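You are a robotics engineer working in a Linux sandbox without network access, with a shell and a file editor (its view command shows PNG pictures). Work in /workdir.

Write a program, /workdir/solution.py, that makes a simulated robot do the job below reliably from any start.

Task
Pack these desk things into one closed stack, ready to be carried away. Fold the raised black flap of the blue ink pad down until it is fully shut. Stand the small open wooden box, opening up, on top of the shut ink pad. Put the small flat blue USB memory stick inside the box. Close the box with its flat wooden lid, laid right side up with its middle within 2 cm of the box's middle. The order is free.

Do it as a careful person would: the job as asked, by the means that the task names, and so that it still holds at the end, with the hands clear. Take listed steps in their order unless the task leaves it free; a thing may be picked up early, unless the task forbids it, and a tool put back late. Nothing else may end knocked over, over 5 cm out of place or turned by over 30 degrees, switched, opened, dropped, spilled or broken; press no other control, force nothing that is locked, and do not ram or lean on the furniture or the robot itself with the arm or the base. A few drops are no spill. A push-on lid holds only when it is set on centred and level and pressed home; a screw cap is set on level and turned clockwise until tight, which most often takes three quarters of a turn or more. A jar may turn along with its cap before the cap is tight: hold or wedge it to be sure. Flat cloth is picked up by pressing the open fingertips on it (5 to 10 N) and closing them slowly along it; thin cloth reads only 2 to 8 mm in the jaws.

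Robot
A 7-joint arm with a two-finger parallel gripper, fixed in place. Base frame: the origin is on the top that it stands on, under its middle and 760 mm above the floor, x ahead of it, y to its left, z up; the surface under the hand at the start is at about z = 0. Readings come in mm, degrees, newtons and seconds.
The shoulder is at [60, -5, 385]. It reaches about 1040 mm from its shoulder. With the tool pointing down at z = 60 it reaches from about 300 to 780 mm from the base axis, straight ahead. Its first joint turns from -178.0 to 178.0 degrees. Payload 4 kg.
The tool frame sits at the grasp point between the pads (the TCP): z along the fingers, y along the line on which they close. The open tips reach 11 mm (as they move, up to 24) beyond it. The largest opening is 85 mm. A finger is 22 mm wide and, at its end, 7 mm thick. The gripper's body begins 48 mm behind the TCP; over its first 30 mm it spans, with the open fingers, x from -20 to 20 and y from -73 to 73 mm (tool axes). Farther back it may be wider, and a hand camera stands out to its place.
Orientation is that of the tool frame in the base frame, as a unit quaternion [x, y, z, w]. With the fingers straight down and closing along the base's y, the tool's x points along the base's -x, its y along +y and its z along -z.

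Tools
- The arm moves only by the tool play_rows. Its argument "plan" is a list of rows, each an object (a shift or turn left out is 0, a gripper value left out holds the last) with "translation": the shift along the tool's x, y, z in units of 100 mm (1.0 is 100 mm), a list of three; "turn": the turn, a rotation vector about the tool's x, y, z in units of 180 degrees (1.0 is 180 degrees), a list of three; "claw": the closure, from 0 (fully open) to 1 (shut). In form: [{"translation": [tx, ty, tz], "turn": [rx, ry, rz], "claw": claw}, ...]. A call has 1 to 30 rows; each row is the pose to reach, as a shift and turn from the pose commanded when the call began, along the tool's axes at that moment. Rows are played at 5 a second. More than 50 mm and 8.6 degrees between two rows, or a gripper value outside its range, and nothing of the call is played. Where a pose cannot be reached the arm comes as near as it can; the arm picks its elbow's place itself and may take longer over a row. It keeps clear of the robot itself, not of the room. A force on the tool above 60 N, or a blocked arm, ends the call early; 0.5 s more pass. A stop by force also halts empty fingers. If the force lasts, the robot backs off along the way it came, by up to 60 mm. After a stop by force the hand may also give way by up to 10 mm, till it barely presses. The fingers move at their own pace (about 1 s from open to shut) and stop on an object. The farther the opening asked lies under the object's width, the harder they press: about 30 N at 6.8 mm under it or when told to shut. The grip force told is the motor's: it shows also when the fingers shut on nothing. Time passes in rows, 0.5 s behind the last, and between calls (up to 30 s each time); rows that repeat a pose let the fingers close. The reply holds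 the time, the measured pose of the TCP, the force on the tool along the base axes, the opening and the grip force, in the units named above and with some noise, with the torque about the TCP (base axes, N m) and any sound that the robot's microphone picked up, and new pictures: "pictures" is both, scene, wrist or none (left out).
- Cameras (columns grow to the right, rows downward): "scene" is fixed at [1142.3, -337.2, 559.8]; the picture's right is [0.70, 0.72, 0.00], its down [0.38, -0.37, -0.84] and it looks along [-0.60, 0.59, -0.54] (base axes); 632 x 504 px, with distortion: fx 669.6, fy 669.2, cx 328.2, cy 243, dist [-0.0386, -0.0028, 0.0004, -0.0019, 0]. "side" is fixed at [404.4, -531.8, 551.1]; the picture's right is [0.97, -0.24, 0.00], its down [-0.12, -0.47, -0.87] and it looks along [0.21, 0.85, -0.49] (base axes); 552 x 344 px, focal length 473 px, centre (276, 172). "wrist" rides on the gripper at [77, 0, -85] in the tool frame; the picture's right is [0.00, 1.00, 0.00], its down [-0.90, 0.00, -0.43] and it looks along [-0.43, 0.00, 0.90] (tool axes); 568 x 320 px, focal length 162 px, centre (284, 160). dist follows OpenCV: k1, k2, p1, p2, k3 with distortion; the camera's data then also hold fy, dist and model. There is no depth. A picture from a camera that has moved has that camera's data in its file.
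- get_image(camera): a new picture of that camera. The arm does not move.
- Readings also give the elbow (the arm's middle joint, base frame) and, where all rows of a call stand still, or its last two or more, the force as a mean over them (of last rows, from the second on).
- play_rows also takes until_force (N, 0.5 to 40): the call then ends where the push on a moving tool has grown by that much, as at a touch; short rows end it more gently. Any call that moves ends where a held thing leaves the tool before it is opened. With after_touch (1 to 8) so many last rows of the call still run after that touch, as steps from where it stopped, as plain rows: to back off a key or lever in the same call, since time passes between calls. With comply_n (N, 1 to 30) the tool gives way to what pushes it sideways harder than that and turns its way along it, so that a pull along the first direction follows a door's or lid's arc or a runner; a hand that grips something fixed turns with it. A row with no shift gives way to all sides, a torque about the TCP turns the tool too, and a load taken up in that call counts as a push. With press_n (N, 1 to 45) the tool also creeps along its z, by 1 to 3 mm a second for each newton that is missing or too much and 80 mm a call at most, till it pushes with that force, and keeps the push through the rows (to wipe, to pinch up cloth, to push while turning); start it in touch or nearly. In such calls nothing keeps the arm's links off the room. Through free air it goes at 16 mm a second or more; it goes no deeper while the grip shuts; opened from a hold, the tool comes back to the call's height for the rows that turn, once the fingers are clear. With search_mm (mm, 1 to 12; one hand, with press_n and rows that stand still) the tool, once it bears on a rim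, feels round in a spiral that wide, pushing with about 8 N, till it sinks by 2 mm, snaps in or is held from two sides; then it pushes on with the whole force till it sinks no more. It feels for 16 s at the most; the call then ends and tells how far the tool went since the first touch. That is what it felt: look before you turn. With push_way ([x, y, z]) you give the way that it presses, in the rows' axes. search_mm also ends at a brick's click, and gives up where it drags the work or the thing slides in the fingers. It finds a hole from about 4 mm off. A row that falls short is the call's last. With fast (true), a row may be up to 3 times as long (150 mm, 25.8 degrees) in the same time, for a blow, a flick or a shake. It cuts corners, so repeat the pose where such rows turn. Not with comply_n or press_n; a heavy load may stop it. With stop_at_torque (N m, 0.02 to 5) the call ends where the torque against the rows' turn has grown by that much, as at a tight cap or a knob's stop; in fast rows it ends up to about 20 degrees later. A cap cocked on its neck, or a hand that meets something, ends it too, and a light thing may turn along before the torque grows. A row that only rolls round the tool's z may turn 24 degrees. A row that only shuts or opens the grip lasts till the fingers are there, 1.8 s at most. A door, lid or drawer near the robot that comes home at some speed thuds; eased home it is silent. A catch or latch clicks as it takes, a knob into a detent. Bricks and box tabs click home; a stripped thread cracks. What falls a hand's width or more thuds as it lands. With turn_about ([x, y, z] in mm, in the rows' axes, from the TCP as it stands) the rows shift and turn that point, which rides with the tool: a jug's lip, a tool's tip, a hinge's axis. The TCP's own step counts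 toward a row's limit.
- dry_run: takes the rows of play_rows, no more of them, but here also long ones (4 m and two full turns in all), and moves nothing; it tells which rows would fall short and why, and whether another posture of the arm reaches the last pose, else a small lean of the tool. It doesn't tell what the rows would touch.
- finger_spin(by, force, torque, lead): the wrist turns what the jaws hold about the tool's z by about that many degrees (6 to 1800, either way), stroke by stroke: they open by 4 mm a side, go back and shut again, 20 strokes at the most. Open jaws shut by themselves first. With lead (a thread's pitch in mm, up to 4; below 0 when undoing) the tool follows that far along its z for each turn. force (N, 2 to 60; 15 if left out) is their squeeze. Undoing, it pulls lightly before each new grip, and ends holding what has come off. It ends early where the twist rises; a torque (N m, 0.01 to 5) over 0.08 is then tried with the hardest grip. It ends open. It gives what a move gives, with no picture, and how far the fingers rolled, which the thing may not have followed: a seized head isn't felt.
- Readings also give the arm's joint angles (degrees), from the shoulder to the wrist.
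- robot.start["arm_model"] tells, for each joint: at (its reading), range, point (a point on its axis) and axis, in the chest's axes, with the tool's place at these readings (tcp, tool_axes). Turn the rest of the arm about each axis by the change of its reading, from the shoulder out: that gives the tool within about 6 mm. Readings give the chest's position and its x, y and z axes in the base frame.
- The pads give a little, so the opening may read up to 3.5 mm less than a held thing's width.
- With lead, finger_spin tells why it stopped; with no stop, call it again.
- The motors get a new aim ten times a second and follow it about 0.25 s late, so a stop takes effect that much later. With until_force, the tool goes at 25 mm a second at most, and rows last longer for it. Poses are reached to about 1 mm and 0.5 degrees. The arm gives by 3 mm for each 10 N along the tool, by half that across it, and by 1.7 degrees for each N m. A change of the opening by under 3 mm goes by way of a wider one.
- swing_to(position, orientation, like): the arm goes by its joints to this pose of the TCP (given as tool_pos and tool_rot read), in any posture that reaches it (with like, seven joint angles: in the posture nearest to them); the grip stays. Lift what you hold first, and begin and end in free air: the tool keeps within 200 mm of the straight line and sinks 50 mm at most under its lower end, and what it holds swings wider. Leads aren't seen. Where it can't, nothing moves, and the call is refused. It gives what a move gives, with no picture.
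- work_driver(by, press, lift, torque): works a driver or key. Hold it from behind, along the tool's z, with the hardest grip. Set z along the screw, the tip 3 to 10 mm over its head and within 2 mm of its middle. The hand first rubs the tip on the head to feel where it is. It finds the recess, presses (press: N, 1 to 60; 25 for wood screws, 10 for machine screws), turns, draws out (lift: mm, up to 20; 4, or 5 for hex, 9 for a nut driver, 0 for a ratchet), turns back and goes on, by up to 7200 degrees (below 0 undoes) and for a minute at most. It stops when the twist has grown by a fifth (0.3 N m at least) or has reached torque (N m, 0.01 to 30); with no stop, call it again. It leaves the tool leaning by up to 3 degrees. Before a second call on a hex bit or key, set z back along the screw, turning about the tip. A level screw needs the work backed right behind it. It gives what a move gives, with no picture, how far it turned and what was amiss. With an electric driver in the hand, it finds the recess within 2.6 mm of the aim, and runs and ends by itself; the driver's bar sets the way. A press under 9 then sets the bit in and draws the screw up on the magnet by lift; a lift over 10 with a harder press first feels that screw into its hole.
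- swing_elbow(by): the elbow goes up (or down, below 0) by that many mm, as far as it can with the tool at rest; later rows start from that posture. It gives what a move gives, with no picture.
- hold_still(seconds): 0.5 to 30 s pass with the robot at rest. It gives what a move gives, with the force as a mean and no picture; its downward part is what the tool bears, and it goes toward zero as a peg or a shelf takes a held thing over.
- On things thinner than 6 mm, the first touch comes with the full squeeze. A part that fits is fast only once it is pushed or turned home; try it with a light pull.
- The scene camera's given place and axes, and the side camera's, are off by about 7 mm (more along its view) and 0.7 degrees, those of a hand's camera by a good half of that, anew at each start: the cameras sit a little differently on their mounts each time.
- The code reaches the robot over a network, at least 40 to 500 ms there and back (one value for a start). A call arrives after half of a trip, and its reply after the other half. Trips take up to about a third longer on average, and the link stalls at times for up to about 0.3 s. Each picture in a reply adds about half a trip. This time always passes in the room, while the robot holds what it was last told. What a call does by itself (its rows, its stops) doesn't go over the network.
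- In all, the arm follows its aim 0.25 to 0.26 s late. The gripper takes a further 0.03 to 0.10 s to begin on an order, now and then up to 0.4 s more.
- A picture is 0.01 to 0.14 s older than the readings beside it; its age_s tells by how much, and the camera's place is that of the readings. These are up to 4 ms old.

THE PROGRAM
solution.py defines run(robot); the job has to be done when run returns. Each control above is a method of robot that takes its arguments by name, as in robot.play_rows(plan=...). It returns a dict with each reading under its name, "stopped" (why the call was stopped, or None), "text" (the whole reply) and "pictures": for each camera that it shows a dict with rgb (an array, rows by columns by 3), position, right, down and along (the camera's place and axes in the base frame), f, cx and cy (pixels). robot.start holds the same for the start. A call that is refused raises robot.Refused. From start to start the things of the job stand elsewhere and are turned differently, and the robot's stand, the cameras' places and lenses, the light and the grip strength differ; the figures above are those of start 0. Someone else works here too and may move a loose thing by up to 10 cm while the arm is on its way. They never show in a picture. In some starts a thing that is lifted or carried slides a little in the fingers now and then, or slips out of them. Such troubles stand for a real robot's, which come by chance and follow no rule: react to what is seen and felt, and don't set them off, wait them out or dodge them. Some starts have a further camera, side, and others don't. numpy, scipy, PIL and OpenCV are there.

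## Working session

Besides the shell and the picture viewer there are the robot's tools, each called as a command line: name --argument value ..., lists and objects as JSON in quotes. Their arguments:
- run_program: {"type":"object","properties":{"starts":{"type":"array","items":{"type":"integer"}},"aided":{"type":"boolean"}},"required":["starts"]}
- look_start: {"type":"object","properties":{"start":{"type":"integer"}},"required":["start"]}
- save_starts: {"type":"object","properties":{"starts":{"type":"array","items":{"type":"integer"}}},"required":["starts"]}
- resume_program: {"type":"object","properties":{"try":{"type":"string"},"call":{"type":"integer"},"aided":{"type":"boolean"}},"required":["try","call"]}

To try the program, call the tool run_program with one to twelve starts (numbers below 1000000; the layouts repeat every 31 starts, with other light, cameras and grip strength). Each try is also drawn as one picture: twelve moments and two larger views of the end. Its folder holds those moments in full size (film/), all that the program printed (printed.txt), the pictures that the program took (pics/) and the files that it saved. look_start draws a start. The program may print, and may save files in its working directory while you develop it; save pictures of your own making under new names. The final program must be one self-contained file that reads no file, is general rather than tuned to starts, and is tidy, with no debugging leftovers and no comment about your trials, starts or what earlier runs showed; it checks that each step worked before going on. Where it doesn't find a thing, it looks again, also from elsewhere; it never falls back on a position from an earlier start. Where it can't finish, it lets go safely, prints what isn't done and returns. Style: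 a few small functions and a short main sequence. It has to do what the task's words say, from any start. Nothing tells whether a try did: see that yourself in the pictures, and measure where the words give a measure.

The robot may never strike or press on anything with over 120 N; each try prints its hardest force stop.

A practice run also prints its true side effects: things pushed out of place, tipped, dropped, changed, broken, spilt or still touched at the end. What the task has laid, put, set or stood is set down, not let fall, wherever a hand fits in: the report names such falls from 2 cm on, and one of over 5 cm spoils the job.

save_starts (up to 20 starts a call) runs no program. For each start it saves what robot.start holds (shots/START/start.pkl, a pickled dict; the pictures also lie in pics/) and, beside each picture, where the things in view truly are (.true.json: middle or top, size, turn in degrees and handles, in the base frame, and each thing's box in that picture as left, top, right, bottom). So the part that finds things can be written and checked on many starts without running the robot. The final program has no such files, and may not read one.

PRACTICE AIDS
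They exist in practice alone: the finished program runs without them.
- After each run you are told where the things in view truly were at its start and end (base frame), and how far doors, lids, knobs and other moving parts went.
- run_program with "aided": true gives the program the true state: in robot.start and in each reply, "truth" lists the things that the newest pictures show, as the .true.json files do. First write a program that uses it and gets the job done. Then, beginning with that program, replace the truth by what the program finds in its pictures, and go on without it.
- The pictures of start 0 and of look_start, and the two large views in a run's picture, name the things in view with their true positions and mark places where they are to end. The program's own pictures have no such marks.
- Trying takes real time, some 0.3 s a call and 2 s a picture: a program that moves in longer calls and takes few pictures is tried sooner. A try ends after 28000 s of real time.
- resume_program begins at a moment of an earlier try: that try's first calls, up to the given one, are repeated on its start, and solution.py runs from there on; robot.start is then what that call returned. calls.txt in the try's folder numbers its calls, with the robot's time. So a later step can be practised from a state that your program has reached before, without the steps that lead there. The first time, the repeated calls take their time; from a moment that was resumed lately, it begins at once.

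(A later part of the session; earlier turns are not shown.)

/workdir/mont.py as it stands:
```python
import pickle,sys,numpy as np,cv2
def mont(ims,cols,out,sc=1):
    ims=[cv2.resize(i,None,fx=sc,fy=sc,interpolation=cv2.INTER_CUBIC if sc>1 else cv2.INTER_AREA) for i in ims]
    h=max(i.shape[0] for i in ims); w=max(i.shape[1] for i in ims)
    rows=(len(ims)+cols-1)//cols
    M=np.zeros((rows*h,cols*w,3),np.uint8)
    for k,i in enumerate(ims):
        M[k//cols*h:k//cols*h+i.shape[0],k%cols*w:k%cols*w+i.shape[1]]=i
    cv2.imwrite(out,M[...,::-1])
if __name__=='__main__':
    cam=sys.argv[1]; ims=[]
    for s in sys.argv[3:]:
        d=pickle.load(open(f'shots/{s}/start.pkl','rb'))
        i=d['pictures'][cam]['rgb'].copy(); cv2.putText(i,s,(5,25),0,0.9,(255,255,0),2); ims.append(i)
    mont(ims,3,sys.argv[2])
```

View /workdir/v/a.png

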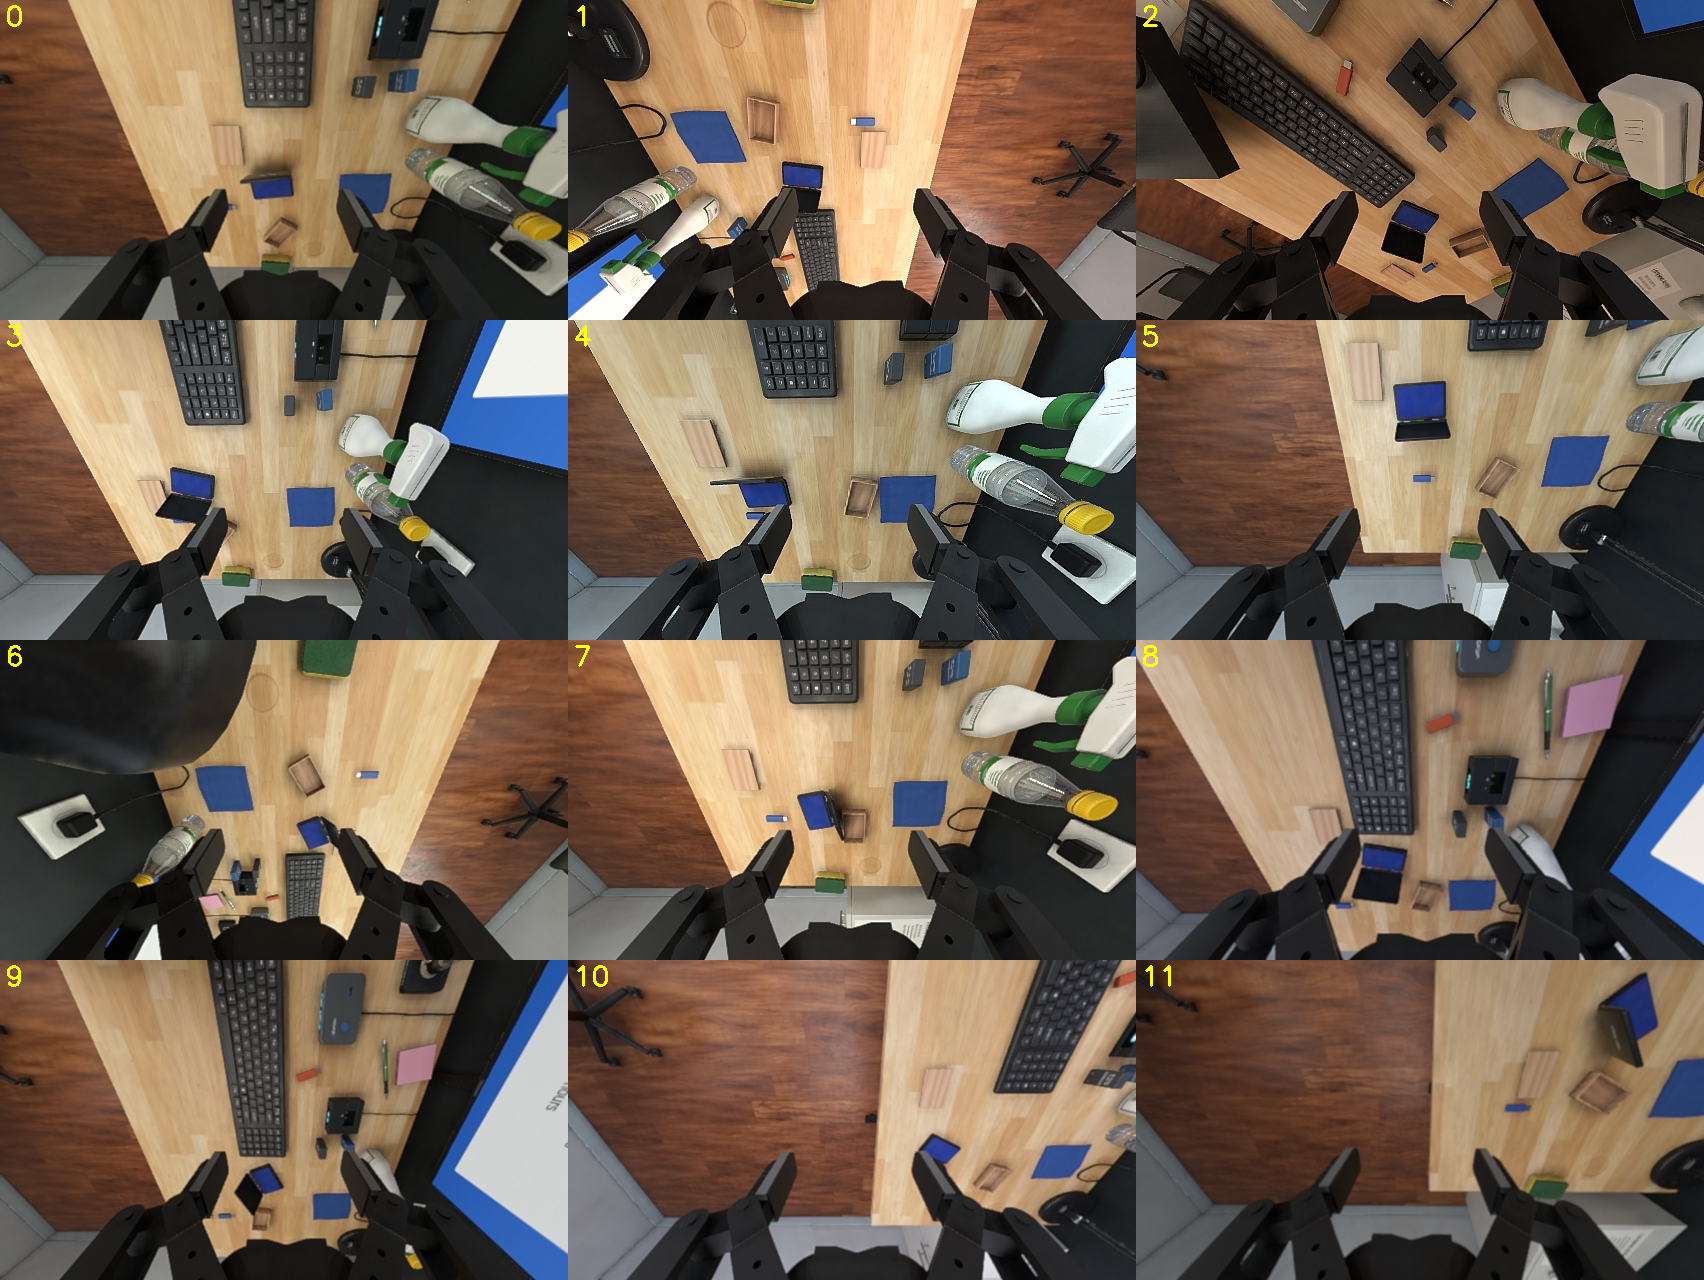

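View /workdir/v/c.png

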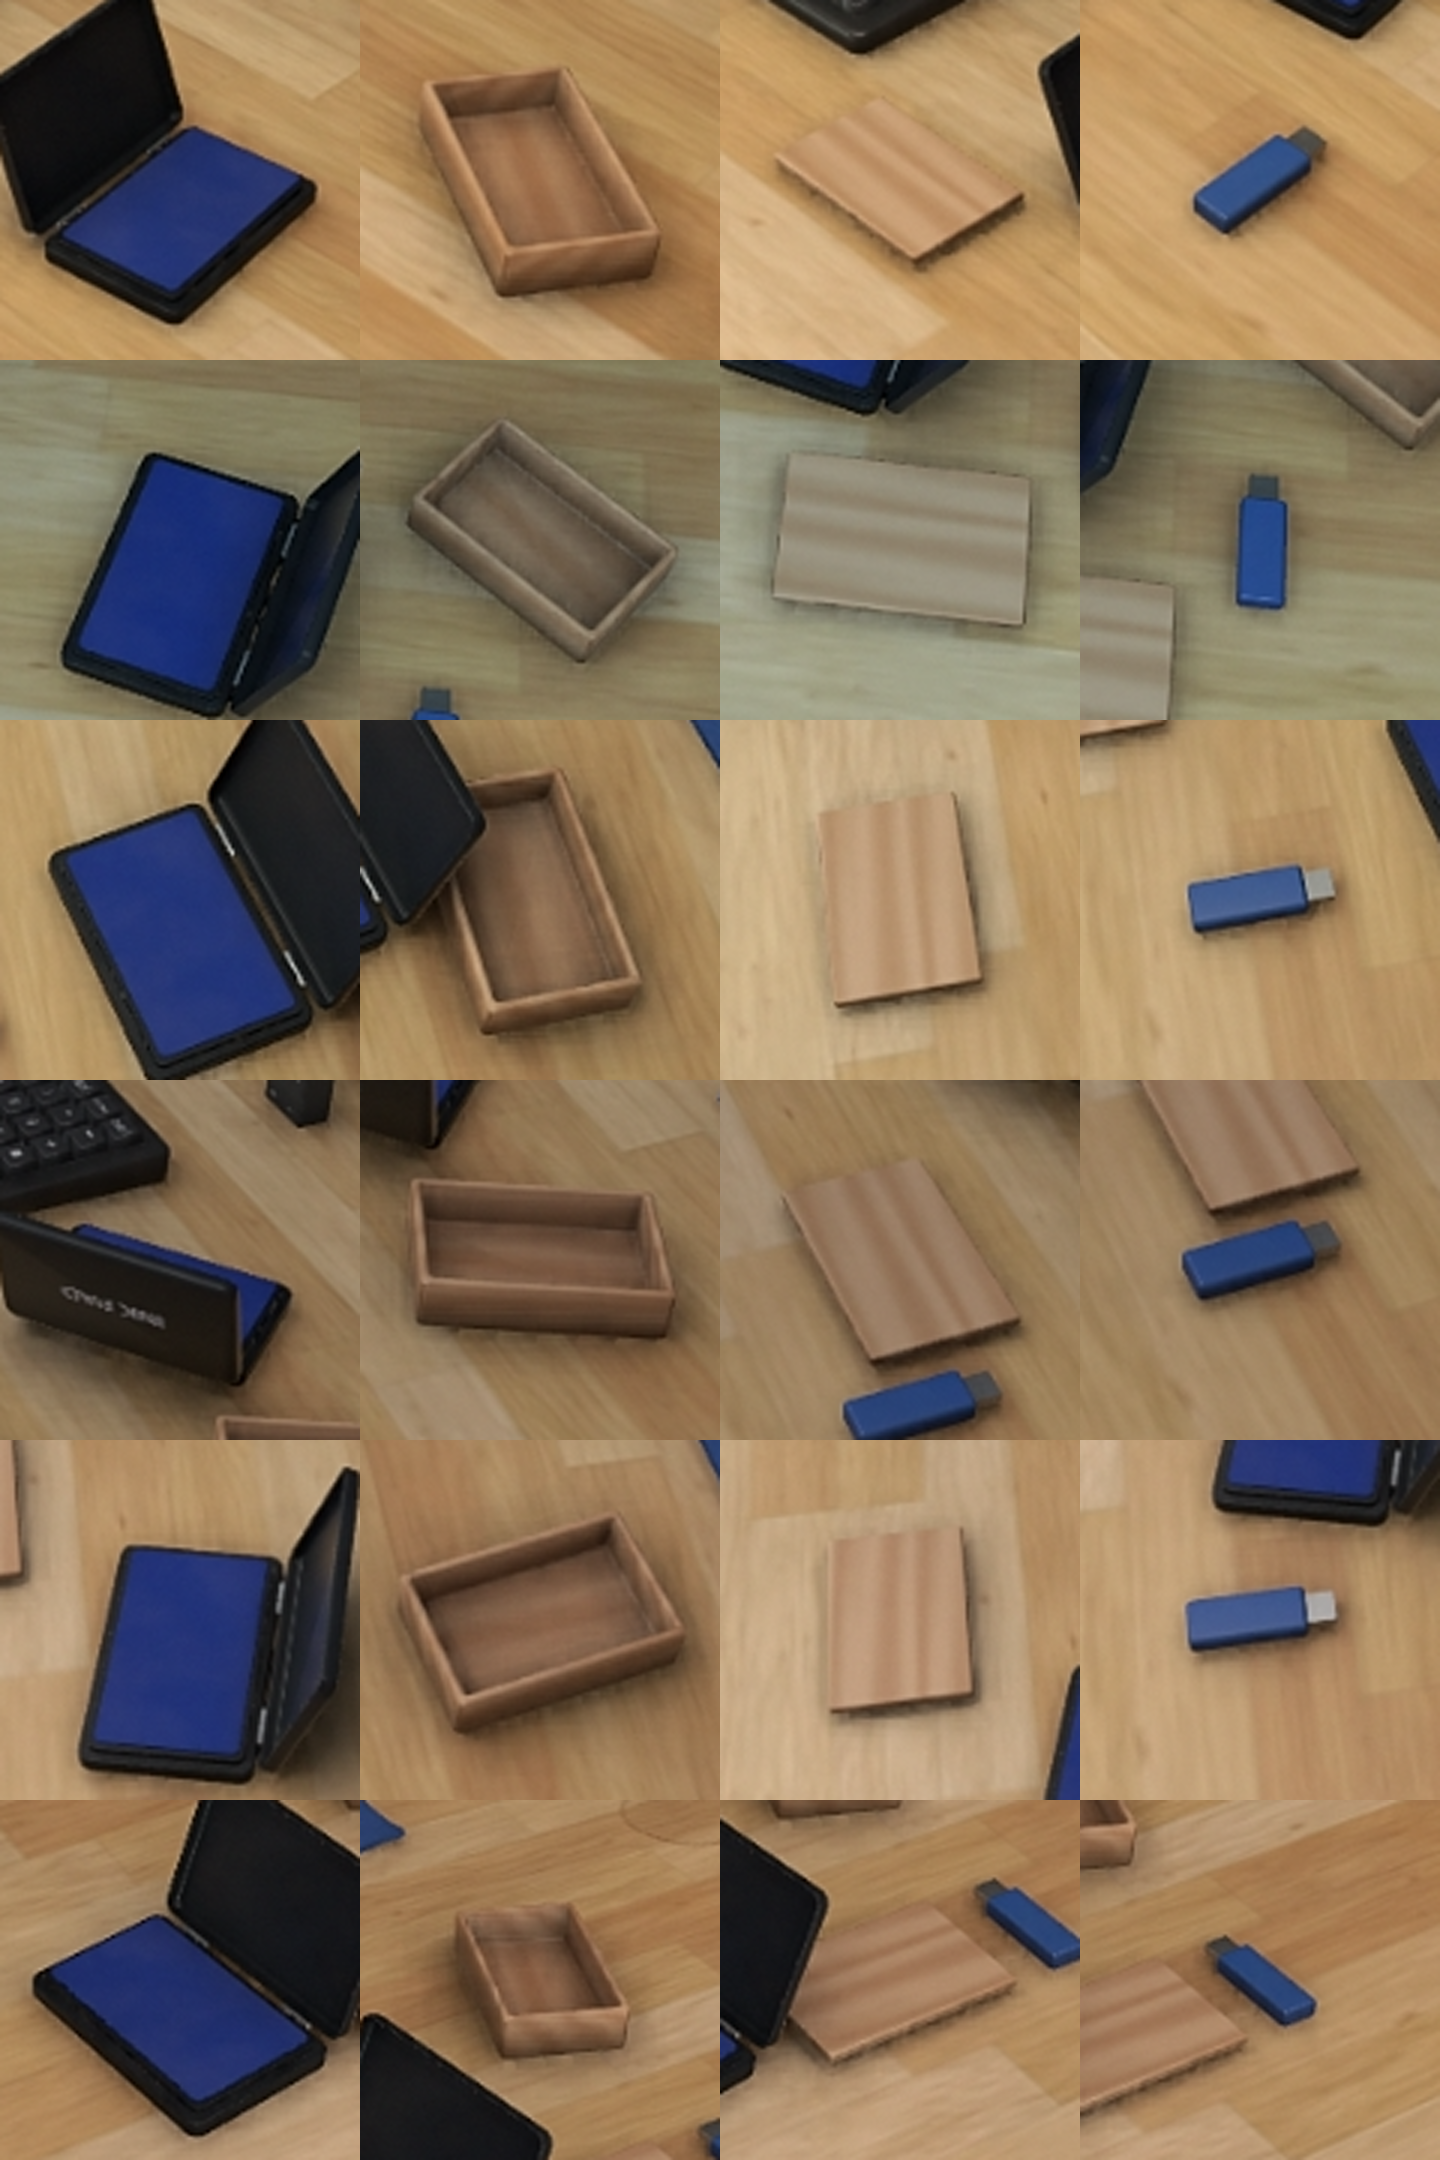

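```bash
cd /workdir; cat > s2.py <<'E'
import json,pickle,sys,glob,os,numpy as np
from scipy.spatial.transform import Rotation as R
np.set_printoptions(precision=2,suppress=True,linewidth=200)
names={}
for s in range(40):
    d=pickle.load(open(f'shots/{s}/start.pkl','rb'))
    w=d['pictures']['wrist']; Rt=R.from_quat(d['tool_rot']).as_matrix()
    T={}
    for f in glob.glob(f'shots/{s}/pics/*.true.json'):
        for t in json.load(open(f))['things']: T[t['name']]=t; names.setdefault(t['name'],[]).append((s,t))
    if s%3==0 or s>30: print(s,Rt.T@(w['position']-d['tool_pos']),Rt.T@w['along'],Rt.T@w['right'],w['f'],w['cx'],w['cy'],w.get('dist'),w['rgb'].shape[:2],'| sc',d['pictures']['scene']['f'],d['pictures']['scene'].get('model'),np.round(d['joint angles']).astype(int), T.get('keyboard',{}).get('centre'))
for n,l in names.items():
    s,t=l[0]; print(n,len(l),s,t.get('centre'),t.get('size'), set(tuple(x[1].get('size',[])) for x in l))
E
python3 s2.py
```

```text
0 [ 77.2  -0.6 -84.5] [-0.43 -0.    0.9 ] [0. 1. 0.] 161.7 284.0 160.0 None (320, 568) | sc 669.6 radial [  3  40 -35  83  24  65 138] [280.0, 185.0, 13.0]
3 [ 77.2  -0.5 -84.4] [-0.43  0.    0.9 ] [ 0.  1. -0.] 161.7 284.0 160.0 None (320, 568) | sc 669.6 radial [ 46  32  -7  83   4  66 126] [130.0, 235.0, 13.0]
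6 [ 76.9  -0.7 -84.4] [-0.43 -0.    0.9 ] [-0.  1.  0.] 161.7 284.0 160.0 None (320, 568) | sc 577.6 radial [-24  26 -51 107  24  58 142] None
9 [ 77.5  -0.6 -84.5] [-0.43 -0.    0.9 ] [-0.  1.  0.] 161.7 284.0 160.0 None (320, 568) | sc 598.3 radial [ 41  20  -8 103   3  58 130] [330.0, 235.0, 13.0]
12 [ 77.5   0.  -84.7] [-0.43 -0.    0.9 ] [-0.  1. -0.] 161.7 284.0 160.0 None (320, 568) | sc 656.3 radial [  -8   38   26   95  -20   52 -137] None
15 [ 77.2   0.3 -84.4] [-0.43 -0.    0.9 ] [-0.  1.  0.] 161.7 284.0 160.0 None (320, 568) | sc 522.5 radial [  17   38   46   93  -30   62 -143] None
18 [ 76.8   0.4 -84.2] [-0.43 -0.    0.9 ] [-0.  1. -0.] 161.7 284.0 160.0 None (320, 568) | sc 669.6 radial [-24  42 -61  86  38  74 139] None
21 [ 77.5  -0.1 -84.6] [-0.43  0.    0.9 ] [-0.  1. -0.] 161.7 284.0 160.0 None (320, 568) | sc 502.5 radial [ 48  31  -5 102   4  47 124] None
24 [ 76.83  -0.6  -84.35] [-0.43  0.    0.9 ] [-0.  1. -0.] 161.7 284.0 160.0 None (320, 568) | sc 669.6 radial [-25  44 -58  83  38  73 144] None
27 [ 77.8  -0.1 -84.2] [-0.43  0.    0.9 ] [-0.  1. -0.] 161.7 284.0 160.0 None (320, 568) | sc 669.6 radial [-15  39 -51  87  31  69 140] None
30 [ 76.9   0.6 -84.5] [-0.43  0.    0.9 ] [ 0.  1. -0.] 161.7 284.0 160.0 None (320, 568) | sc 592.6 radial [  23   38   46   95  -31   60 -147] None
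31 [ 77.   -0.7 -84.5] [-0.43 -0.    0.9 ] [0. 1. 0.] 161.7 284.0 160.0 None (320, 568) | sc 607.1 radial [ 36  23  -9  91   4  66 134] [280.0, 185.0, 13.0]
32 [ 77.   -0.8 -84.4] [-0.43  0.    0.9 ] [ 0.  1. -0.] 161.7 284.0 160.0 None (320, 568) | sc 646.5 radial [ 22  26 -19 110  11  46 133] None
33 [ 77.   -0.6 -84.5] [-0.43  0.    0.9 ] [ 0.  1. -0.] 161.7 284.0 160.0 None (320, 568) | sc 669.6 radial [ 70  24  -7  96   3  61 102] [67.0, 329.0, 13.0]
34 [ 77.2  -0.2 -84.8] [-0.43  0.    0.9 ] [ 0.  1. -0.] 161.7 284.0 160.0 None (320, 568) | sc 657.2 radial [ 50  30  -9  97   5  53 120] [130.0, 235.0, 13.0]
35 [ 77.5  -0.3 -84.4] [-0.43  0.    0.9 ] [ 0.  1. -0.] 161.7 284.0 160.0 None (320, 568) | sc 666.4 radial [  6  27 -31 104  17  54 136] [130.0, 235.0, 13.0]
36 [ 77.3   0.4 -84.9] [-0.43 -0.    0.9 ] [-0.  1.  0.] 161.7 284.0 160.0 None (320, 568) | sc 648.8 radial [ 48  17  -6 100   2  64 125] [130.0, 235.0, 13.0]
37 [ 76.6   0.9 -84.5] [-0.43 -0.    0.9 ] [-0.  1. -0.] 161.7 284.0 160.0 None (320, 568) | sc 669.6 radial [  23   36   47   94  -29   63 -148] None
38 [ 76.5   0.4 -84.6] [-0.43  0.    0.9 ] [ 0.  1. -0.] 161.7 284.0 160.0 None (320, 568) | sc 669.6 radial [  41   50   84   88  -50   87 -137] None
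39 [ 77.4   0.4 -84.4] [-0.43  0.    0.9 ] [-0.  1. -0.] 161.7 284.0 160.0 None (320, 568) | sc 607.4 radial [  -8   23   30   92  -12   69 -140] None
ink pad lid 120 0 [646.0, 166.0, 41.0] None {()}
wooden card box 120 0 [865.0, 193.0, 12.0] [98.0, 62.0, 24.0] {(98.0, 62.0, 24.0)}
ink pad 120 0 [700.0, 173.0, 7.0] [110.0, 72.0, 13.0] {(110.0, 72.0, 13.0)}
blue memory stick 120 0 [770.0, 42.0, 5.0] [19.0, 10.0, 57.0] {(19.0, 10.0, 57.0)}
wooden lid 120 0 [587.0, 75.0, 4.0] [98.0, 62.0, 8.0] {(98.0, 62.0, 8.0)}
battery pack 150 0 [460.0, 350.0, 28.0] [36.0, 20.0, 55.0] {(36.0, 20.0, 55.0)}
spray bottle trigger 84 0 [555.0, 487.0, 180.0] None {()}
lid 78 0 [620.0, 530.0, 210.0] [32.0, 32.0, 13.0] {(32.0, 32.0, 13.0)}
spray bottle 72 0 [525.0, 495.0, 112.0] [99.0, 52.0, 225.0] {(99.0, 52.0, 225.0)}
battery charger 54 0 [370.0, 400.0, 17.0] [90.0, 80.0, 34.0] {(90.0, 80.0, 34.0)}
keyboard 42 0 [280.0, 185.0, 13.0] [440.0, 135.0, 26.0] {(440.0, 135.0, 26.0)}
water bottle 66 0 [620.0, 530.0, 107.0] [64.0, 64.0, 213.0] {(64.0, 64.0, 213.0)}
orange memory stick 48 0 [270.0, 308.0, 5.0] [19.0, 10.0, 57.0] {(19.0, 10.0, 57.0)}
microfibre cloth 54 0 [727.0, 419.0, 3.0] None {()}
sponge 30 1 [240.0, 175.0, -24.0] None {()}
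pen 27 2 [-155.0, 530.0, 5.0] [142.0, 12.0, 10.0] {(142.0, 12.0, 10.0)}
battery charger lead 12 2 [-134.0, 659.0, -17.0] None {()}
desk mains plug 33 3 [580.0, 688.0, 170.0] [36.0, 40.0, 43.0] {(36.0, 40.0, 43.0)}
cordless desk lamp 33 6 [310.0, -101.0, 188.0] [170.0, 374.0, 456.0] {(170.0, 374.0, 456.0)}
desk lamp switch 18 6 [263.0, -173.0, -18.0] None {()}
backup key 18 8 [226.0, 418.0, 30.0] None {()}
backup hub 15 8 [200.0, 410.0, 14.0] [110.0, 70.0, 28.0] {(110.0, 70.0, 28.0)}
sticky notes 3 8 [300.0, 598.0, 5.0] [76.0, 76.0, 10.0] {(76.0, 76.0, 10.0)}
spare valve 3 9 [130.0, 560.0, 57.0] [33.0, 33.0, 71.0] {(33.0, 33.0, 71.0)}
desk mains cord 15 12 [483.0, -237.0, -27.0] None {()}
```

look_start --start 22

```text
time_s: 0.0
tool_pos: [510.4, 47.3, 305.2]
tool_rot: [0.001, 1.0, 0.0, 0.0]
wrist_force: [-1.2, -0.9, -0.2]
torque: [0.01, 0.04, -0.03]
opening: 85.2
finger_force: 0.1
joint angles: [-30.9, 39.2, -62.2, 92.5, 36.3, 70.8, 141.5]
elbow: [279.9, -144.0, 713.6]
chest position: [0.1, 0.0, 385.0]
chest axes: [[1.0, -0.0004, 0.0], [0.0004, 1.0, 0.0], [0.0, 0.0, 1.0]]
pictures: runs/003_start22/pics/000_scene.png, runs/003_start22/pics/000_wrist.png, runs/003_start22/pics/000_side.png
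```

```bash
cd /workdir; python3 mont.py side v/b.png 1 6 12 18 20 21 22 23 30; python3 - <<'E'
import json,glob
for s in [1,6,18,22,23,0,2,3,8,26,29]:
    T={}
    for f in glob.glob(f'/workdir/shots/{s}/pics/*.true.json'):
        for t in json.load(open(f))['things']: T[t['name']]=t
    print(s,{n:(T[n].get('centre'),T[n].get('yaw')) for n in ['cordless desk lamp','sponge','water bottle','spray bottle','microfibre cloth'] if n in T})
E
```

```text
1 {'sponge': ([240.0, 175.0, -24.0], None)}
6 {'cordless desk lamp': ([310.0, -101.0, 188.0], 180.0), 'sponge': ([240.0, 175.0, -24.0], None), 'water bottle': ([630.0, -180.0, 67.0], 180.0), 'microfibre cloth': ([523.0, -69.0, -37.0], None)}
18 {'cordless desk lamp': ([310.0, -51.0, 188.0], 180.0), 'water bottle': ([630.0, -130.0, 67.0], 180.0), 'spray bottle': ([725.0, -95.0, 72.0], -15.0), 'microfibre cloth': ([523.0, -19.0, -37.0], None)}
22 {'cordless desk lamp': ([310.0, -101.0, 188.0], 180.0), 'sponge': ([240.0, 175.0, -24.0], None), 'water bottle': ([630.0, -180.0, 67.0], 180.0), 'spray bottle': ([725.0, -145.0, 72.0], -15.0), 'microfibre cloth': ([523.0, -69.0, -37.0], None)}
23 {'cordless desk lamp': ([310.0, -51.0, 188.0], 180.0), 'sponge': ([240.0, 225.0, -24.0], None), 'microfibre cloth': ([523.0, -19.0, -37.0], None)}
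0 {'water bottle': ([620.0, 530.0, 107.0], 0.0), 'spray bottle': ([525.0, 495.0, 112.0], 165.0), 'microfibre cloth': ([727.0, 419.0, 3.0], None)}
2 {'water bottle': ([64.0, 813.0, 107.0], 45.0), 'spray bottle': ([21.0, 721.0, 112.0], -150.0)}
3 {'water bottle': ([470.0, 580.0, 107.0], 0.0), 'spray bottle': ([375.0, 545.0, 112.0], 165.0), 'microfibre cloth': ([577.0, 469.0, 3.0], None)}
8 {'spray bottle': ([575.0, 545.0, 112.0], 165.0)}
26 {'spray bottle': ([-49.0, 721.0, 112.0], -150.0)}
29 {'cordless desk lamp': ([590.0, 501.0, 228.0], 0.0), 'sponge': ([660.0, 225.0, 16.0], None), 'water bottle': ([270.0, 580.0, 107.0], 0.0), 'microfibre cloth': ([377.0, 469.0, 3.0], None)}
```

View /workdir/v/b.png

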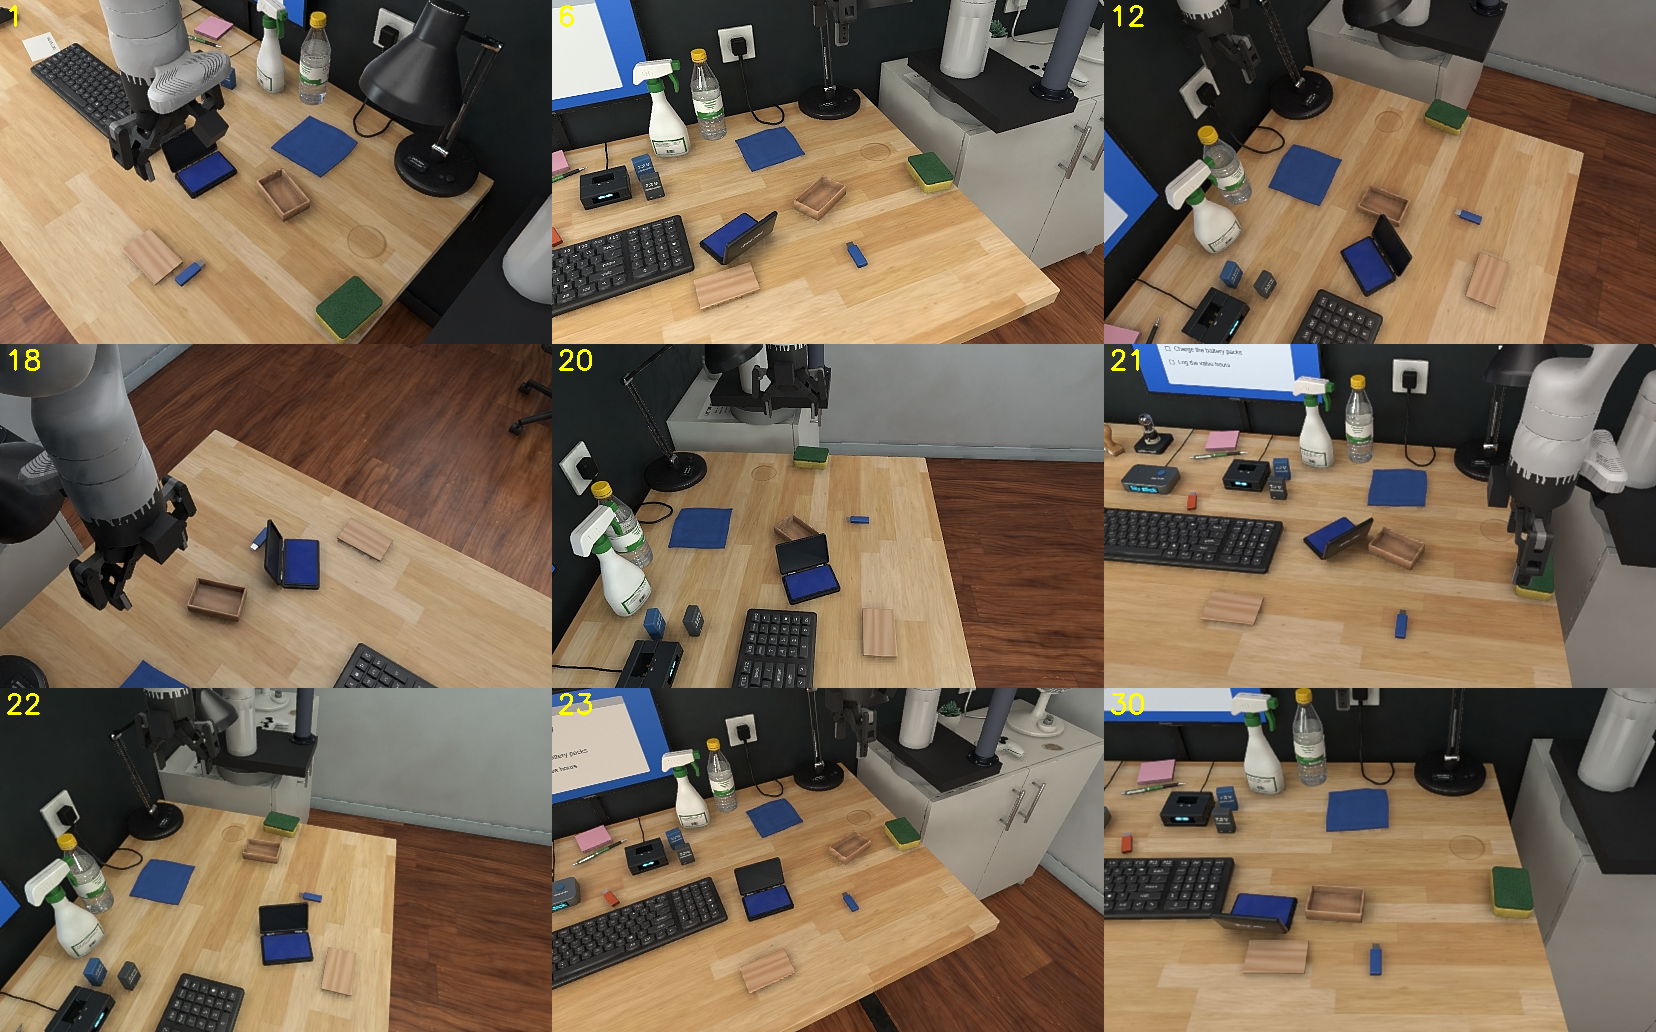

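```bash
cd /workdir; mkdir -p dev; cat > dev/base0.py <<'E'
import numpy as np, pickle
from scipy.spatial.transform import Rotation as Rot
np.set_printoptions(precision=1,suppress=True,linewidth=200)
def heading(a): return np.array([np.cos(np.radians(a)),np.sin(np.radians(a)),0.])
UP=np.array([0,0,1.])
def tool(yaw,tilt=0.):
    h=heading(yaw); t=np.radians(tilt)
    x=h*np.cos(t)+UP*np.sin(t); z=h*np.sin(t)-UP*np.cos(t)
    return np.column_stack([x,np.cross(z,x),z])
def wrap(a,p=360): return (a+p/2)%p-p/2
class Arm:
    def __init__(s,robot):
        s.robot=robot; s.take(robot.start); s.log=[]; s.truth={}
        s.note(robot.start)
    def note(s,r):
        t=r.get('truth')
        if t:
            if isinstance(t,dict): t=t.get('things',t)
            for x in t: s.truth[x['name']]=x
    def take(s,r):
        s.r=r; s.p=np.array(r['tool_pos'],float); s.R=Rot.from_quat(r['tool_rot']).as_matrix(); s.q=np.array(r['joint angles'])
        return r
    def rows(s,poses,step=40,turn=8.):
        out=[]; p,R=s.p,s.R
        for P,Q in poses:
            w=Rot.from_matrix(R.T@Q).as_rotvec()
            n=max(1,int(np.ceil(max(np.linalg.norm(P-p)/step,np.degrees(np.linalg.norm(w))/turn))))
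            for k in range(1,n+1): out.append((p+(P-p)*k/n,R@Rot.from_rotvec(w*k/n).as_matrix()))
            p,R=P,Q
        return out
    def plan(s,rows,claw=None):
        pl=[dict(translation=(s.R.T@(P-s.p)/100).tolist(),turn=(Rot.from_matrix(s.R.T@Q).as_rotvec()/np.pi).tolist()) for P,Q in rows]
        if claw is not None:
            for x in pl: x['claw']=claw
        return pl
    def go(s,poses,step=40,claw=None,**kw):
        rows=s.rows(poses,step)
        for i in range(0,len(rows),30):
            r=s.take(s.robot.play_rows(plan=s.plan(rows[i:i+30],claw),**kw)); s.note(r)
            if r['stopped']: break
        return r
    def grip(s,c):
        return s.take(s.robot.play_rows(plan=[dict(claw=c)]))
    def snap(s,tag,cams=('wrist',)):
        for c in cams:
            r=s.robot.get_image(camera=c); s.note(r)
            s.log.append(dict(tag=tag,cam=c,pic=r['pictures'][c],p=s.p,R=s.R,truth=dict(s.truth),opening=s.r['opening']))
    def say(s,tag):
        r=s.r; print(tag,'t',r['time_s'],'p',s.p,'F',r['wrist_force'],'open',r['opening'],r['finger_force'],'q',s.q.round().astype(int),'elbow',r['elbow'],r['stopped'])
    def yaw(s): return np.degrees(np.arctan2(s.R[0,1],-s.R[1,1]))
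    def pick_yaw(s,p,yaw):
        az=np.degrees(np.arctan2(p[1],p[0]-60)); return az+wrap(yaw-az,180)
    def travel(s,P,yaw,tilt=0,**kw):
        az0=np.degrees(np.arctan2(s.p[1],s.p[0]-60)); az1=np.degrees(np.arctan2(P[1],P[0]-60))
        y0=s.yaw(); y0=az0+s.q[6]+wrap(y0-az0-s.q[6]); y1=az1+wrap(yaw-az1)
        t0=np.degrees(np.arcsin(s.R[2,0]))
        n=int(abs(y1-y0)//30)+1
        return s.go([(s.p+(P-s.p)*k/n,tool(y0+(y1-y0)*k/n,t0+(tilt-t0)*k/n)) for k in range(1,n+1)],**kw)
E
cat > dev/e1.py <<'E'
def run(robot):
    a=Arm(robot); T=a.truth
    print(type(robot.start['truth']), [m for m in dir(robot) if m[0]!='_'])
    pad=T['ink pad']; fl=T['ink pad lid']; h=pad['foot_top_z'][0]
    c=np.array(pad['centre']); c[2]=h
    piv=np.array(fl['pivot']); f=c-piv; f[2]=0; print(np.linalg.norm(f)); f/=np.linalg.norm(f)
    fy=np.degrees(np.arctan2(f[1],f[0])); print('front',fy,'yaw',pad['yaw'])
    a.go([(c+[0,0,200],a.R)]); a.say('over')
    r=robot.swing_elbow(by=300); a.take(r); a.say('elbow'); print(r['text'])
    y=a.pick_yaw(c,fy)
    a.travel(c+[0,0,150],y); a.say('turned'); a.snap('pad',('wrist','scene'))
    print(robot.dry_run(plan=a.plan([(a.p+[600,0,0],a.R),(a.p,a.R)]))['text'])
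    print(robot.dry_run(plan=a.plan([(a.p+[60,0,0],a.R),(a.p,a.R)])))
    for cl in (0.25,0.5,0.75,0.9,1.0):
        a.grip(cl); a.say('claw %s'%cl); a.snap('claw')
    # touch the desk
    free=c+f*90
    a.go([(free+[0,0,150],a.R),(free+[0,0,40],a.R)]); a.say('pre')
    r=a.go([(free+[0,0,0],a.R)],step=5,until_force=3); a.say('touch'); print(r['text'])
    a.take(robot.hold_still(seconds=0.5)); a.say('hold')
    a.go([(free+[0,0,130],a.R)]); a.say('up')
    tip=24
    def at(deg,rad=58):
        t=np.radians(deg); n=-np.sin(t)*f+np.cos(t)*UP
        return piv+rad*(np.cos(t)*f+np.sin(t)*UP)+n*8-f*11+UP*tip
    R=tool(y)
    s0=at(110)-f*22
    a.go([(np.r_[s0[:2],h+130],R),(s0,R)]); a.say('behind')
    for deg in (110,95,80,65,50,35,20,10,3):
        r=a.go([(at(deg),R)],step=6); a.say('arc %d'%deg); a.snap('arc',('scene',)); print('   ',T['ink pad lid']['now'],T['ink pad']['centre'],T['ink pad']['yaw'],[l for l in r['text'].split('\n') if 'sound' in l])
    r=a.go([(a.p-UP*15,R)],step=3,until_force=5); a.say('press'); a.snap('pressed',('scene','wrist'));print(T['ink pad lid'],T['ink pad']); print(r['text'])
    a.go([(a.p+UP*60,R)],claw=0); a.snap('shut',('scene','wrist'));print(T['ink pad lid'],T['ink pad'])
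    pickle.dump(a.log,open('log.pkl','wb'))
E
cat dev/base0.py dev/e1.py > solution.py
```

```text
(no output)
```

run_program --starts '[5]' --aided true

```text
start 5: the program ran to its end; ended at 46 s after 46 calls; force stops 0; side effects: none; picture: runs/004_start5/film.png
truly, at the start (base frame, mm): ink pad lid middle [493.0, 85.0, 41.0], turned to 110.1 degrees (shut 0.0, open 180.0); wooden card box middle [618.0, 278.0, 12.0], turned 155.0 degrees; ink pad middle [438.0, 82.0, 7.0], turned -86.0 degrees; blue memory stick middle [620.0, 92.0, 5.0], turned 0.0 degrees; wooden lid middle [387.0, -29.0, 4.0], turned 0.0 degrees
truly, at the end (base frame, mm): ink pad lid middle [438.0, 82.0, 14.0], turned to -0.0 degrees (shut 0.0, open 180.0); wooden card box middle [618.0, 278.0, 12.0], turned 155.0 degrees; ink pad middle [438.0, 82.0, 7.0], turned -86.0 degrees; blue memory stick middle [620.0, 92.0, 5.0], turned 0.0 degrees; wooden lid middle [387.0, -29.0, 4.0], turned 0.0 degrees; battery pack middle [310.0, 400.0, 28.0], turned 0.0 degrees; keyboard middle [130.0, 235.0, 13.0], turned 1.0 degrees; battery pack middle [300.0, 470.0, 28.0], turned 10.0 degrees; orange memory stick middle [120.0, 358.0, 5.0], turned 20.0 degrees; microfibre cloth middle [577.0, 469.0, 3.0]; battery charger middle [220.0, 450.0, 17.0], turned 0.0 degrees
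truly, parts that move: ink pad lid turns from 0 (shut) to 180 (open) degrees: 110.1 at the start, -0 to 110.1 on the way, -0 at the end
F [-0.5, 0.0, -0.4] open 0.0 15.7 q [ 23  45  17 113 -28  26  17] elbow [336.2, 111.8, 678.3] None
    66.7 [438.0, 82.0, 7.0] -86.0 []
arc 50 t 34.9 p [455.   83.   81.6] F [-0.8, 0.5, -0.3] open 0.0 15.6 q [ 22  45  15 116 -28  23  18] elbow [336.8, 107.5, 678.3] None
    50.6 [438.0, 82.0, 7.0] -86.0 []
arc 35 t 36.6 p [442.1  81.7  72.4] F [-0.9, -0.2, -0.5] open 0.0 15.4 q [ 21  46  13 118 -29  20  19] elbow [344.6, 103.6, 681.1] None
    35.2 [438.0, 82.0, 7.0] -86.0 []
arc 20 t 38.3 p [434.4  82.   59. ] F [0.5, 0.2, 0.0] open 0.0 16.1 q [ 20  47  11 119 -30  16  20] elbow [349.1, 104.5, 670.6] None
    19.9 [438.0, 82.0, 7.0] -86.0 []
arc 10 t 39.8 p [430.2  81.9  49.3] F [0.5, -0.9, 0.4] open 0.0 15.7 q [ 19  48  10 120 -31  14  20] elbow [359.4, 99.0, 664.3] None
    9.6 [438.0, 82.0, 7.0] -86.0 []
arc 3 t 41.3 p [428.4  81.1  43.8] F [0.2, 0.3, 0.2] open 0.0 16.0 q [ 18  49   9 120 -31  13  21] elbow [362.7, 98.2, 660.2] None
    3.7 [438.0, 82.0, 7.0] -86.0 []
press t 43.1 p [429.5  81.4  39.9] F [0.4, -0.5, 0.7] open 0.0 12.3 q [ 18  50   8 120 -31  12  21] elbow [364.9, 97.1, 657.3] stopped in row 3: the force on the tool changed by as much as was asked; the commanded pose now lies on the row's line, as far along as the tool got
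{'name': 'ink pad lid', 'centre': [438.0, 82.0, 14.0], 'handles': [[403.0, 80.0, 12.0]], 'moves': 'turns', 'axis': [-0.06, 1.0, 0.0], 'pivot': [474.0, 84.0, 8.0], 'now': -0.0, 'shut_open': [0.0, 180.0]} {'name': 'ink pad', 'centre': [438.0, 82.0, 7.0], 'size': [110.0, 72.0, 13.0], 'yaw': -86.0, 'tilt': 0, 'foot_top_z': [0.0, 13.0]}
time_s: 43.1
tool_pos: [429.5, 81.4, 39.9]
tool_rot: [1.0, 0.027, 0.0, 0.0]
wrist_force: [0.4, -0.5, 0.7]
torque: [-0.02, 0.0, 0.01]
opening: 0.0
finger_force: 12.3
joint angles: [18.2, 49.5, 8.3, 120.1, -31.1, 12.4, 20.8]
elbow: [364.9, 97.1, 657.3]
joints allow a turn about the tool's z of: [240.0, -250.0]
chest position: [0.0, 0.0, 385.1]
chest axes: [[1.0, 0.0, 0.0], [0.0, 1.0, 0.0], [0.0, 0.0, 1.0]]
heard: thud
stopped in row 3: the force on the tool changed by as much as was asked; the commanded pose now lies on the row's line, as far along as the tool got
{'name': 'ink pad lid', 'centre': [438.0, 82.0, 14.0], 'handles': [[403.0, 80.0, 12.0]], 'moves': 'turns', 'axis': [-0.06, 1.0, 0.0], 'pivot': [474.0, 84.0, 8.0], 'now': -0.0, 'shut_open': [0.0, 180.0]} {'name': 'ink pad', 'centre': [438.0, 82.0, 7.0], 'size': [110.0, 72.0, 13.0], 'yaw': -86.0, 'tilt': 0, 'foot_top_z': [0.0, 13.0]}
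```

```bash
cd /workdir; ls runs/004_start5; head -c 6500 runs/004_start5/printed.txt
```

```text
calls.txt
film
film.png
log.pkl
pics
printed.txt
solution.py
<class 'list'> ['Refused', 'start']
37.05401462729781
front -176.9059419410829 yaw -86.0
over t 1.5 p [438.3  82.1 200.2] F [-0.4, -0.7, 0.3] open 85.3 0.1 q [-21  37 -48 114  38  46 131] elbow [290.9, -97.2, 720.4] None
elbow t 3.2 p [438.   81.9 200.4] F [-0.4, -0.1, -0.1] open 85.3 0.0 q [ -8  31 -28 114  22  40 147] elbow [269.7, -36.3, 749.0] None
time_s: 3.2
tool_pos: [438.0, 81.9, 200.4]
tool_rot: [0.0, 1.0, 0.0, 0.0]
wrist_force: [-0.4, -0.1, -0.1]
torque: [-0.05, 0.03, 0.0]
opening: 85.3
finger_force: 0.0
joint angles: [-7.9, 30.7, -27.6, 113.9, 21.5, 40.3, 147.0]
elbow: [269.7, -36.3, 749.0]
out of reach, approached as far as the arm can: row 1
chest position: [0.0, 0.0, 385.1]
chest axes: [[1.0, 0.0, 0.0], [0.0, 1.0, 0.0], [0.0, 0.0, 1.0]]
turned t 8.8 p [437.3  81.7 149.3] F [0.6, -0.1, -0.2] open 85.3 0.0 q [ 27  35  22 118 -24  32  14] elbow [279.3, 105.8, 729.5] None
would fall short: row 1, 2 (row 1: joint 4 at its end (1 is at the shoulder); short by 251.0 mm and 0.0 degrees; another posture of the arm reaches the last pose)
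{'stopped': None, 'text': 'every row is in reach', 'every row is in reach': '', 'truth': [{'name': 'ink pad lid', 'centre': [493.0, 85.0, 41.0], 'handles': [[503.0, 86.0, 75.0]], 'moves': 'turns', 'axis': [-0.06, 1.0, 0.0], 'pivot': [475.0, 84.0, 8.0], 'now': 110.1, 'shut_open': [0.0, 180.0]}, {'name': 'wooden card box', 'centre': [618.0, 278.0, 12.0], 'size': [98.0, 62.0, 24.0], 'yaw': 155.0, 'tilt': 0, 'foot_top_z': [0.0, 24.0]}, {'name': 'ink pad', 'centre': [438.0, 82.0, 7.0], 'size': [110.0, 72.0, 13.0], 'yaw': -86.0, 'tilt': 0, 'foot_top_z': [0.0, 13.0]}, {'name': 'blue memory stick', 'centre': [620.0, 92.0, 5.0], 'size': [19.0, 10.0, 57.0], 'yaw': 0.0, 'tilt': 90, 'foot_top_z': [0.0, 10.0]}, {'name': 'wooden lid', 'centre': [387.0, -29.0, 4.0], 'size': [98.0, 62.0, 8.0], 'yaw': 0.0, 'tilt': 0, 'foot_top_z': [0.0, 8.0]}, {'name': 'battery pack', 'centre': [310.0, 400.0, 28.0], 'size': [36.0, 20.0, 55.0], 'yaw': 0.0, 'tilt': 0, 'foot_top_z': [0.0, 55.0]}, {'name': 'keyboard', 'centre': [130.0, 235.0, 13.0], 'size': [440.0, 135.0, 26.0], 'yaw': 1.0, 'tilt': 0, 'foot_top_z': [0.0, 26.0]}, {'name': 'battery pack', 'centre': [300.0, 470.0, 28.0], 'size': [36.0, 20.0, 55.0], 'yaw': 10.0, 'tilt': 0, 'foot_top_z': [0.0, 55.0]}, {'name': 'microfibre cloth', 'centre': [577.0, 469.0, 3.0], 'corners': [[639.0, 537.0, 3.0], [509.0, 526.0, 3.0], [515.0, 397.0, 3.0], [644.0, 408.0, 5.0]], 'top_z': 5.0}, {'name': 'orange memory stick', 'centre': [120.0, 358.0, 5.0], 'size': [19.0, 10.0, 57.0], 'yaw': 20.0, 'tilt': 90, 'foot_top_z': [0.0, 10.0]}, {'name': 'battery charger', 'centre': [220.0, 450.0, 17.0], 'size': [90.0, 80.0, 34.0], 'yaw': 0.0, 'tilt': 0, 'foot_top_z': [0.0, 34.0]}], 'pictures': {}}
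claw 0.25 t 11.4 p [437.5  81.7 149.4] F [0.8, 0.1, -0.7] open 64.4 0.0 q [ 27  35  22 118 -24  32  15] elbow [279.3, 105.8, 729.5] None
claw 0.5 t 13.1 p [437.5  81.7 149.4] F [0.4, 0.3, -0.5] open 42.1 0.1 q [ 27  35  22 118 -24  32  15] elbow [279.1, 106.2, 731.0] None
claw 0.75 t 14.8 p [437.5  81.7 149.4] F [-0.1, 0.1, -0.1] open 21.2 0.0 q [ 27  35  22 118 -24  32  15] elbow [274.2, 103.2, 724.6] None
claw 0.9 t 16.4 p [437.5  81.7 149.4] F [0.2, 0.3, 0.3] open 8.3 0.1 q [ 27  35  22 118 -24  32  15] elbow [279.4, 107.0, 728.5] None
claw 1.0 t 17.8 p [437.5  81.7 149.4] F [-0.2, -0.3, -0.1] open 0.0 16.0 q [ 27  35  22 118 -24  32  15] elbow [279.4, 107.0, 728.5] None
pre t 20.1 p [350.4  75.8  41.1] F [0.4, -0.3, 0.1] open 0.0 15.3 q [ 13  48  -2 134 -33  -3  22] elbow [364.0, 67.1, 665.9] None
touch t 21.9 p [348.8  77.9  24. ] F [0.5, 0.7, 0.9] open 0.0 15.8 q [ 11  52  -5 134 -33  -7  21] elbow [385.4, 57.9, 645.8] stopped in row 5: the force on the tool changed by as much as was asked; the commanded pose now lies on the row's line, as far along as the tool got
time_s: 21.9
tool_pos: [348.8, 77.9, 24.0]
tool_rot: [1.0, 0.027, 0.0, -0.001]
wrist_force: [0.5, 0.7, 0.9]
torque: [0.03, -0.03, 0.03]
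opening: 0.0
finger_force: 15.8
joint angles: [11.3, 51.8, -4.6, 133.9, -32.6, -6.7, 21.3]
elbow: [385.4, 57.9, 645.8]
joints allow a turn about the tool's z of: [250.0, -270.0]
chest position: [0.0, 0.0, 385.1]
chest axes: [[1.0, 0.0, 0.0], [0.0, 1.0, 0.0], [0.0, 0.0, 1.0]]
stopped in row 5: the force on the tool changed by as much as was asked; the commanded pose now lies on the row's line, as far along as the tool got
hold t 23.1 p [348.8  77.9  24. ] F [-0.9, 0.5, 0.0] open 0.0 16.1 q [ 11  52  -5 134 -33  -7  21] elbow [385.4, 57.9, 645.8] None
up t 24.6 p [347.5  78.2 128.8] F [0.8, 0.5, -0.6] open 0.0 15.7 q [ 26  32  15 135 -29  16  18] elbow [264.5, 95.0, 739.5] None
behind t 26.7 p [536.1  87.2  85.8] F [1.3, 0.6, 0.0] open 0.0 16.1 q [ 23  50  20  99 -26  35  15] elbow [359.3, 119.0, 653.8] None
arc 110 t 28.2 p [512.8  85.6  83.6] F [-0.1, -0.1, 0.0] open 0.0 16.0 q [ 23  48  18 104 -27  32  16] elbow [354.3, 114.6, 663.9] None
    105.6 [438.0, 82.0, 7.0] -86.0 []
arc 95 t 30.0 p [498.2  84.7  88.7] F [-1.1, 0.1, 0.1] open 0.0 16.0 q [ 23  47  18 107 -27  30  17] elbow [346.7, 115.0, 668.0] None
    93.9 [438.0, 82.0, 7.0] -86.0 []
arc 80 t 31.6 p [483.5  84.4  90. ] F [0.5, 0.3, -0.9] open 0.0 16.1 q [ 24  46  18 110 -27  28  16] elbow [340.5, 120.3, 676.9] None
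    80.4 [438.0, 82.0, 7.0] -86.0 []
arc 65 t 33.3 p [470.   83.1  87.7] F [-0.5, 0.0, -0.4] open 0.0 15.7 q [ 23  45  17 113 -28  26  17] elbow [336.2, 111.8, 678.3] None
    66.7 [438.0, 82.0, 7.0] -86.0 []
arc 50 t 34.9 p [455.   83.   81.6] F [-0.8, 0.5, -0.3] open 0.0 15.6 q [ 22  45  15 116 -28  23  18] elbow [336.8, 107.5, 678.3] None
    50.6 [438.0, 82.0, 7.0] -86.0 []
arc 35 t 36.6 p [442.1  81.7  72.4] F [-0.9, -0.2, -0.5] open 0.0 15.4 q [ 21  46  13 118 -29  20  19] elbow [344.6, 103.6, 681.1] None
    35.2 [438.0, 82.0, 7.0] -86.0 []
arc 20 t 38.3 p [434.4  82.   59. ] F [0.5, 0.2, 0.0] open 0.0 16.1 q [ 20  47  11 119 -30  16  20] elbow [349.1, 104.5, 670.6] None
    19.9 [438.0, 82.0, 7.0] -86.0 []
arc 10 t 39.8 p [430.2  81.9  49.3] F [0.5, -0.9, 0.4] open 0.0 15.7 q [ 19  48  10 120 -31  14  20] elbow [359.4, 99.0, 664.3] None
    9.6 [438.0, 82.0, 7.0] -86.0 []
arc 3 t 41.3 p [428.4  81.1  43.8] F [0.2, 0.3, 0.2] open 0.0 16.0 q [ 18  49   9 120 -31  13  21] elbow [362.7, 98.2, 660.2] None
    3.7 [438.0, 82.0, 7.0] -86.0 []
press t 43.1 p [429.5  81.4  39.9] F [0.4, -0.5, 0.7] open 0.0 12.3 q [ 18  50   8 120 -31  12  21] elbow [364.9, 97.1, 657.3] stopped in row 3
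```

```bash
cd /workdir; python3 - <<'E'
import pickle
from mont import mont
L=pickle.load(open('runs/004_start5/log.pkl','rb'))
W=[l for l in L if l['cam']=='wrist']
print([(l['tag'],l['opening']) for l in W])
mont([W[i]['pic']['rgb'] for i in (0,3,5,7)],2,'v/a.png',1.6)
E
```

```text
[('pad', 85.3), ('claw', 64.4), ('claw', 42.1), ('claw', 21.2), ('claw', 8.3), ('claw', 0.0), ('pressed', 0.0), ('shut', 85.0)]
```

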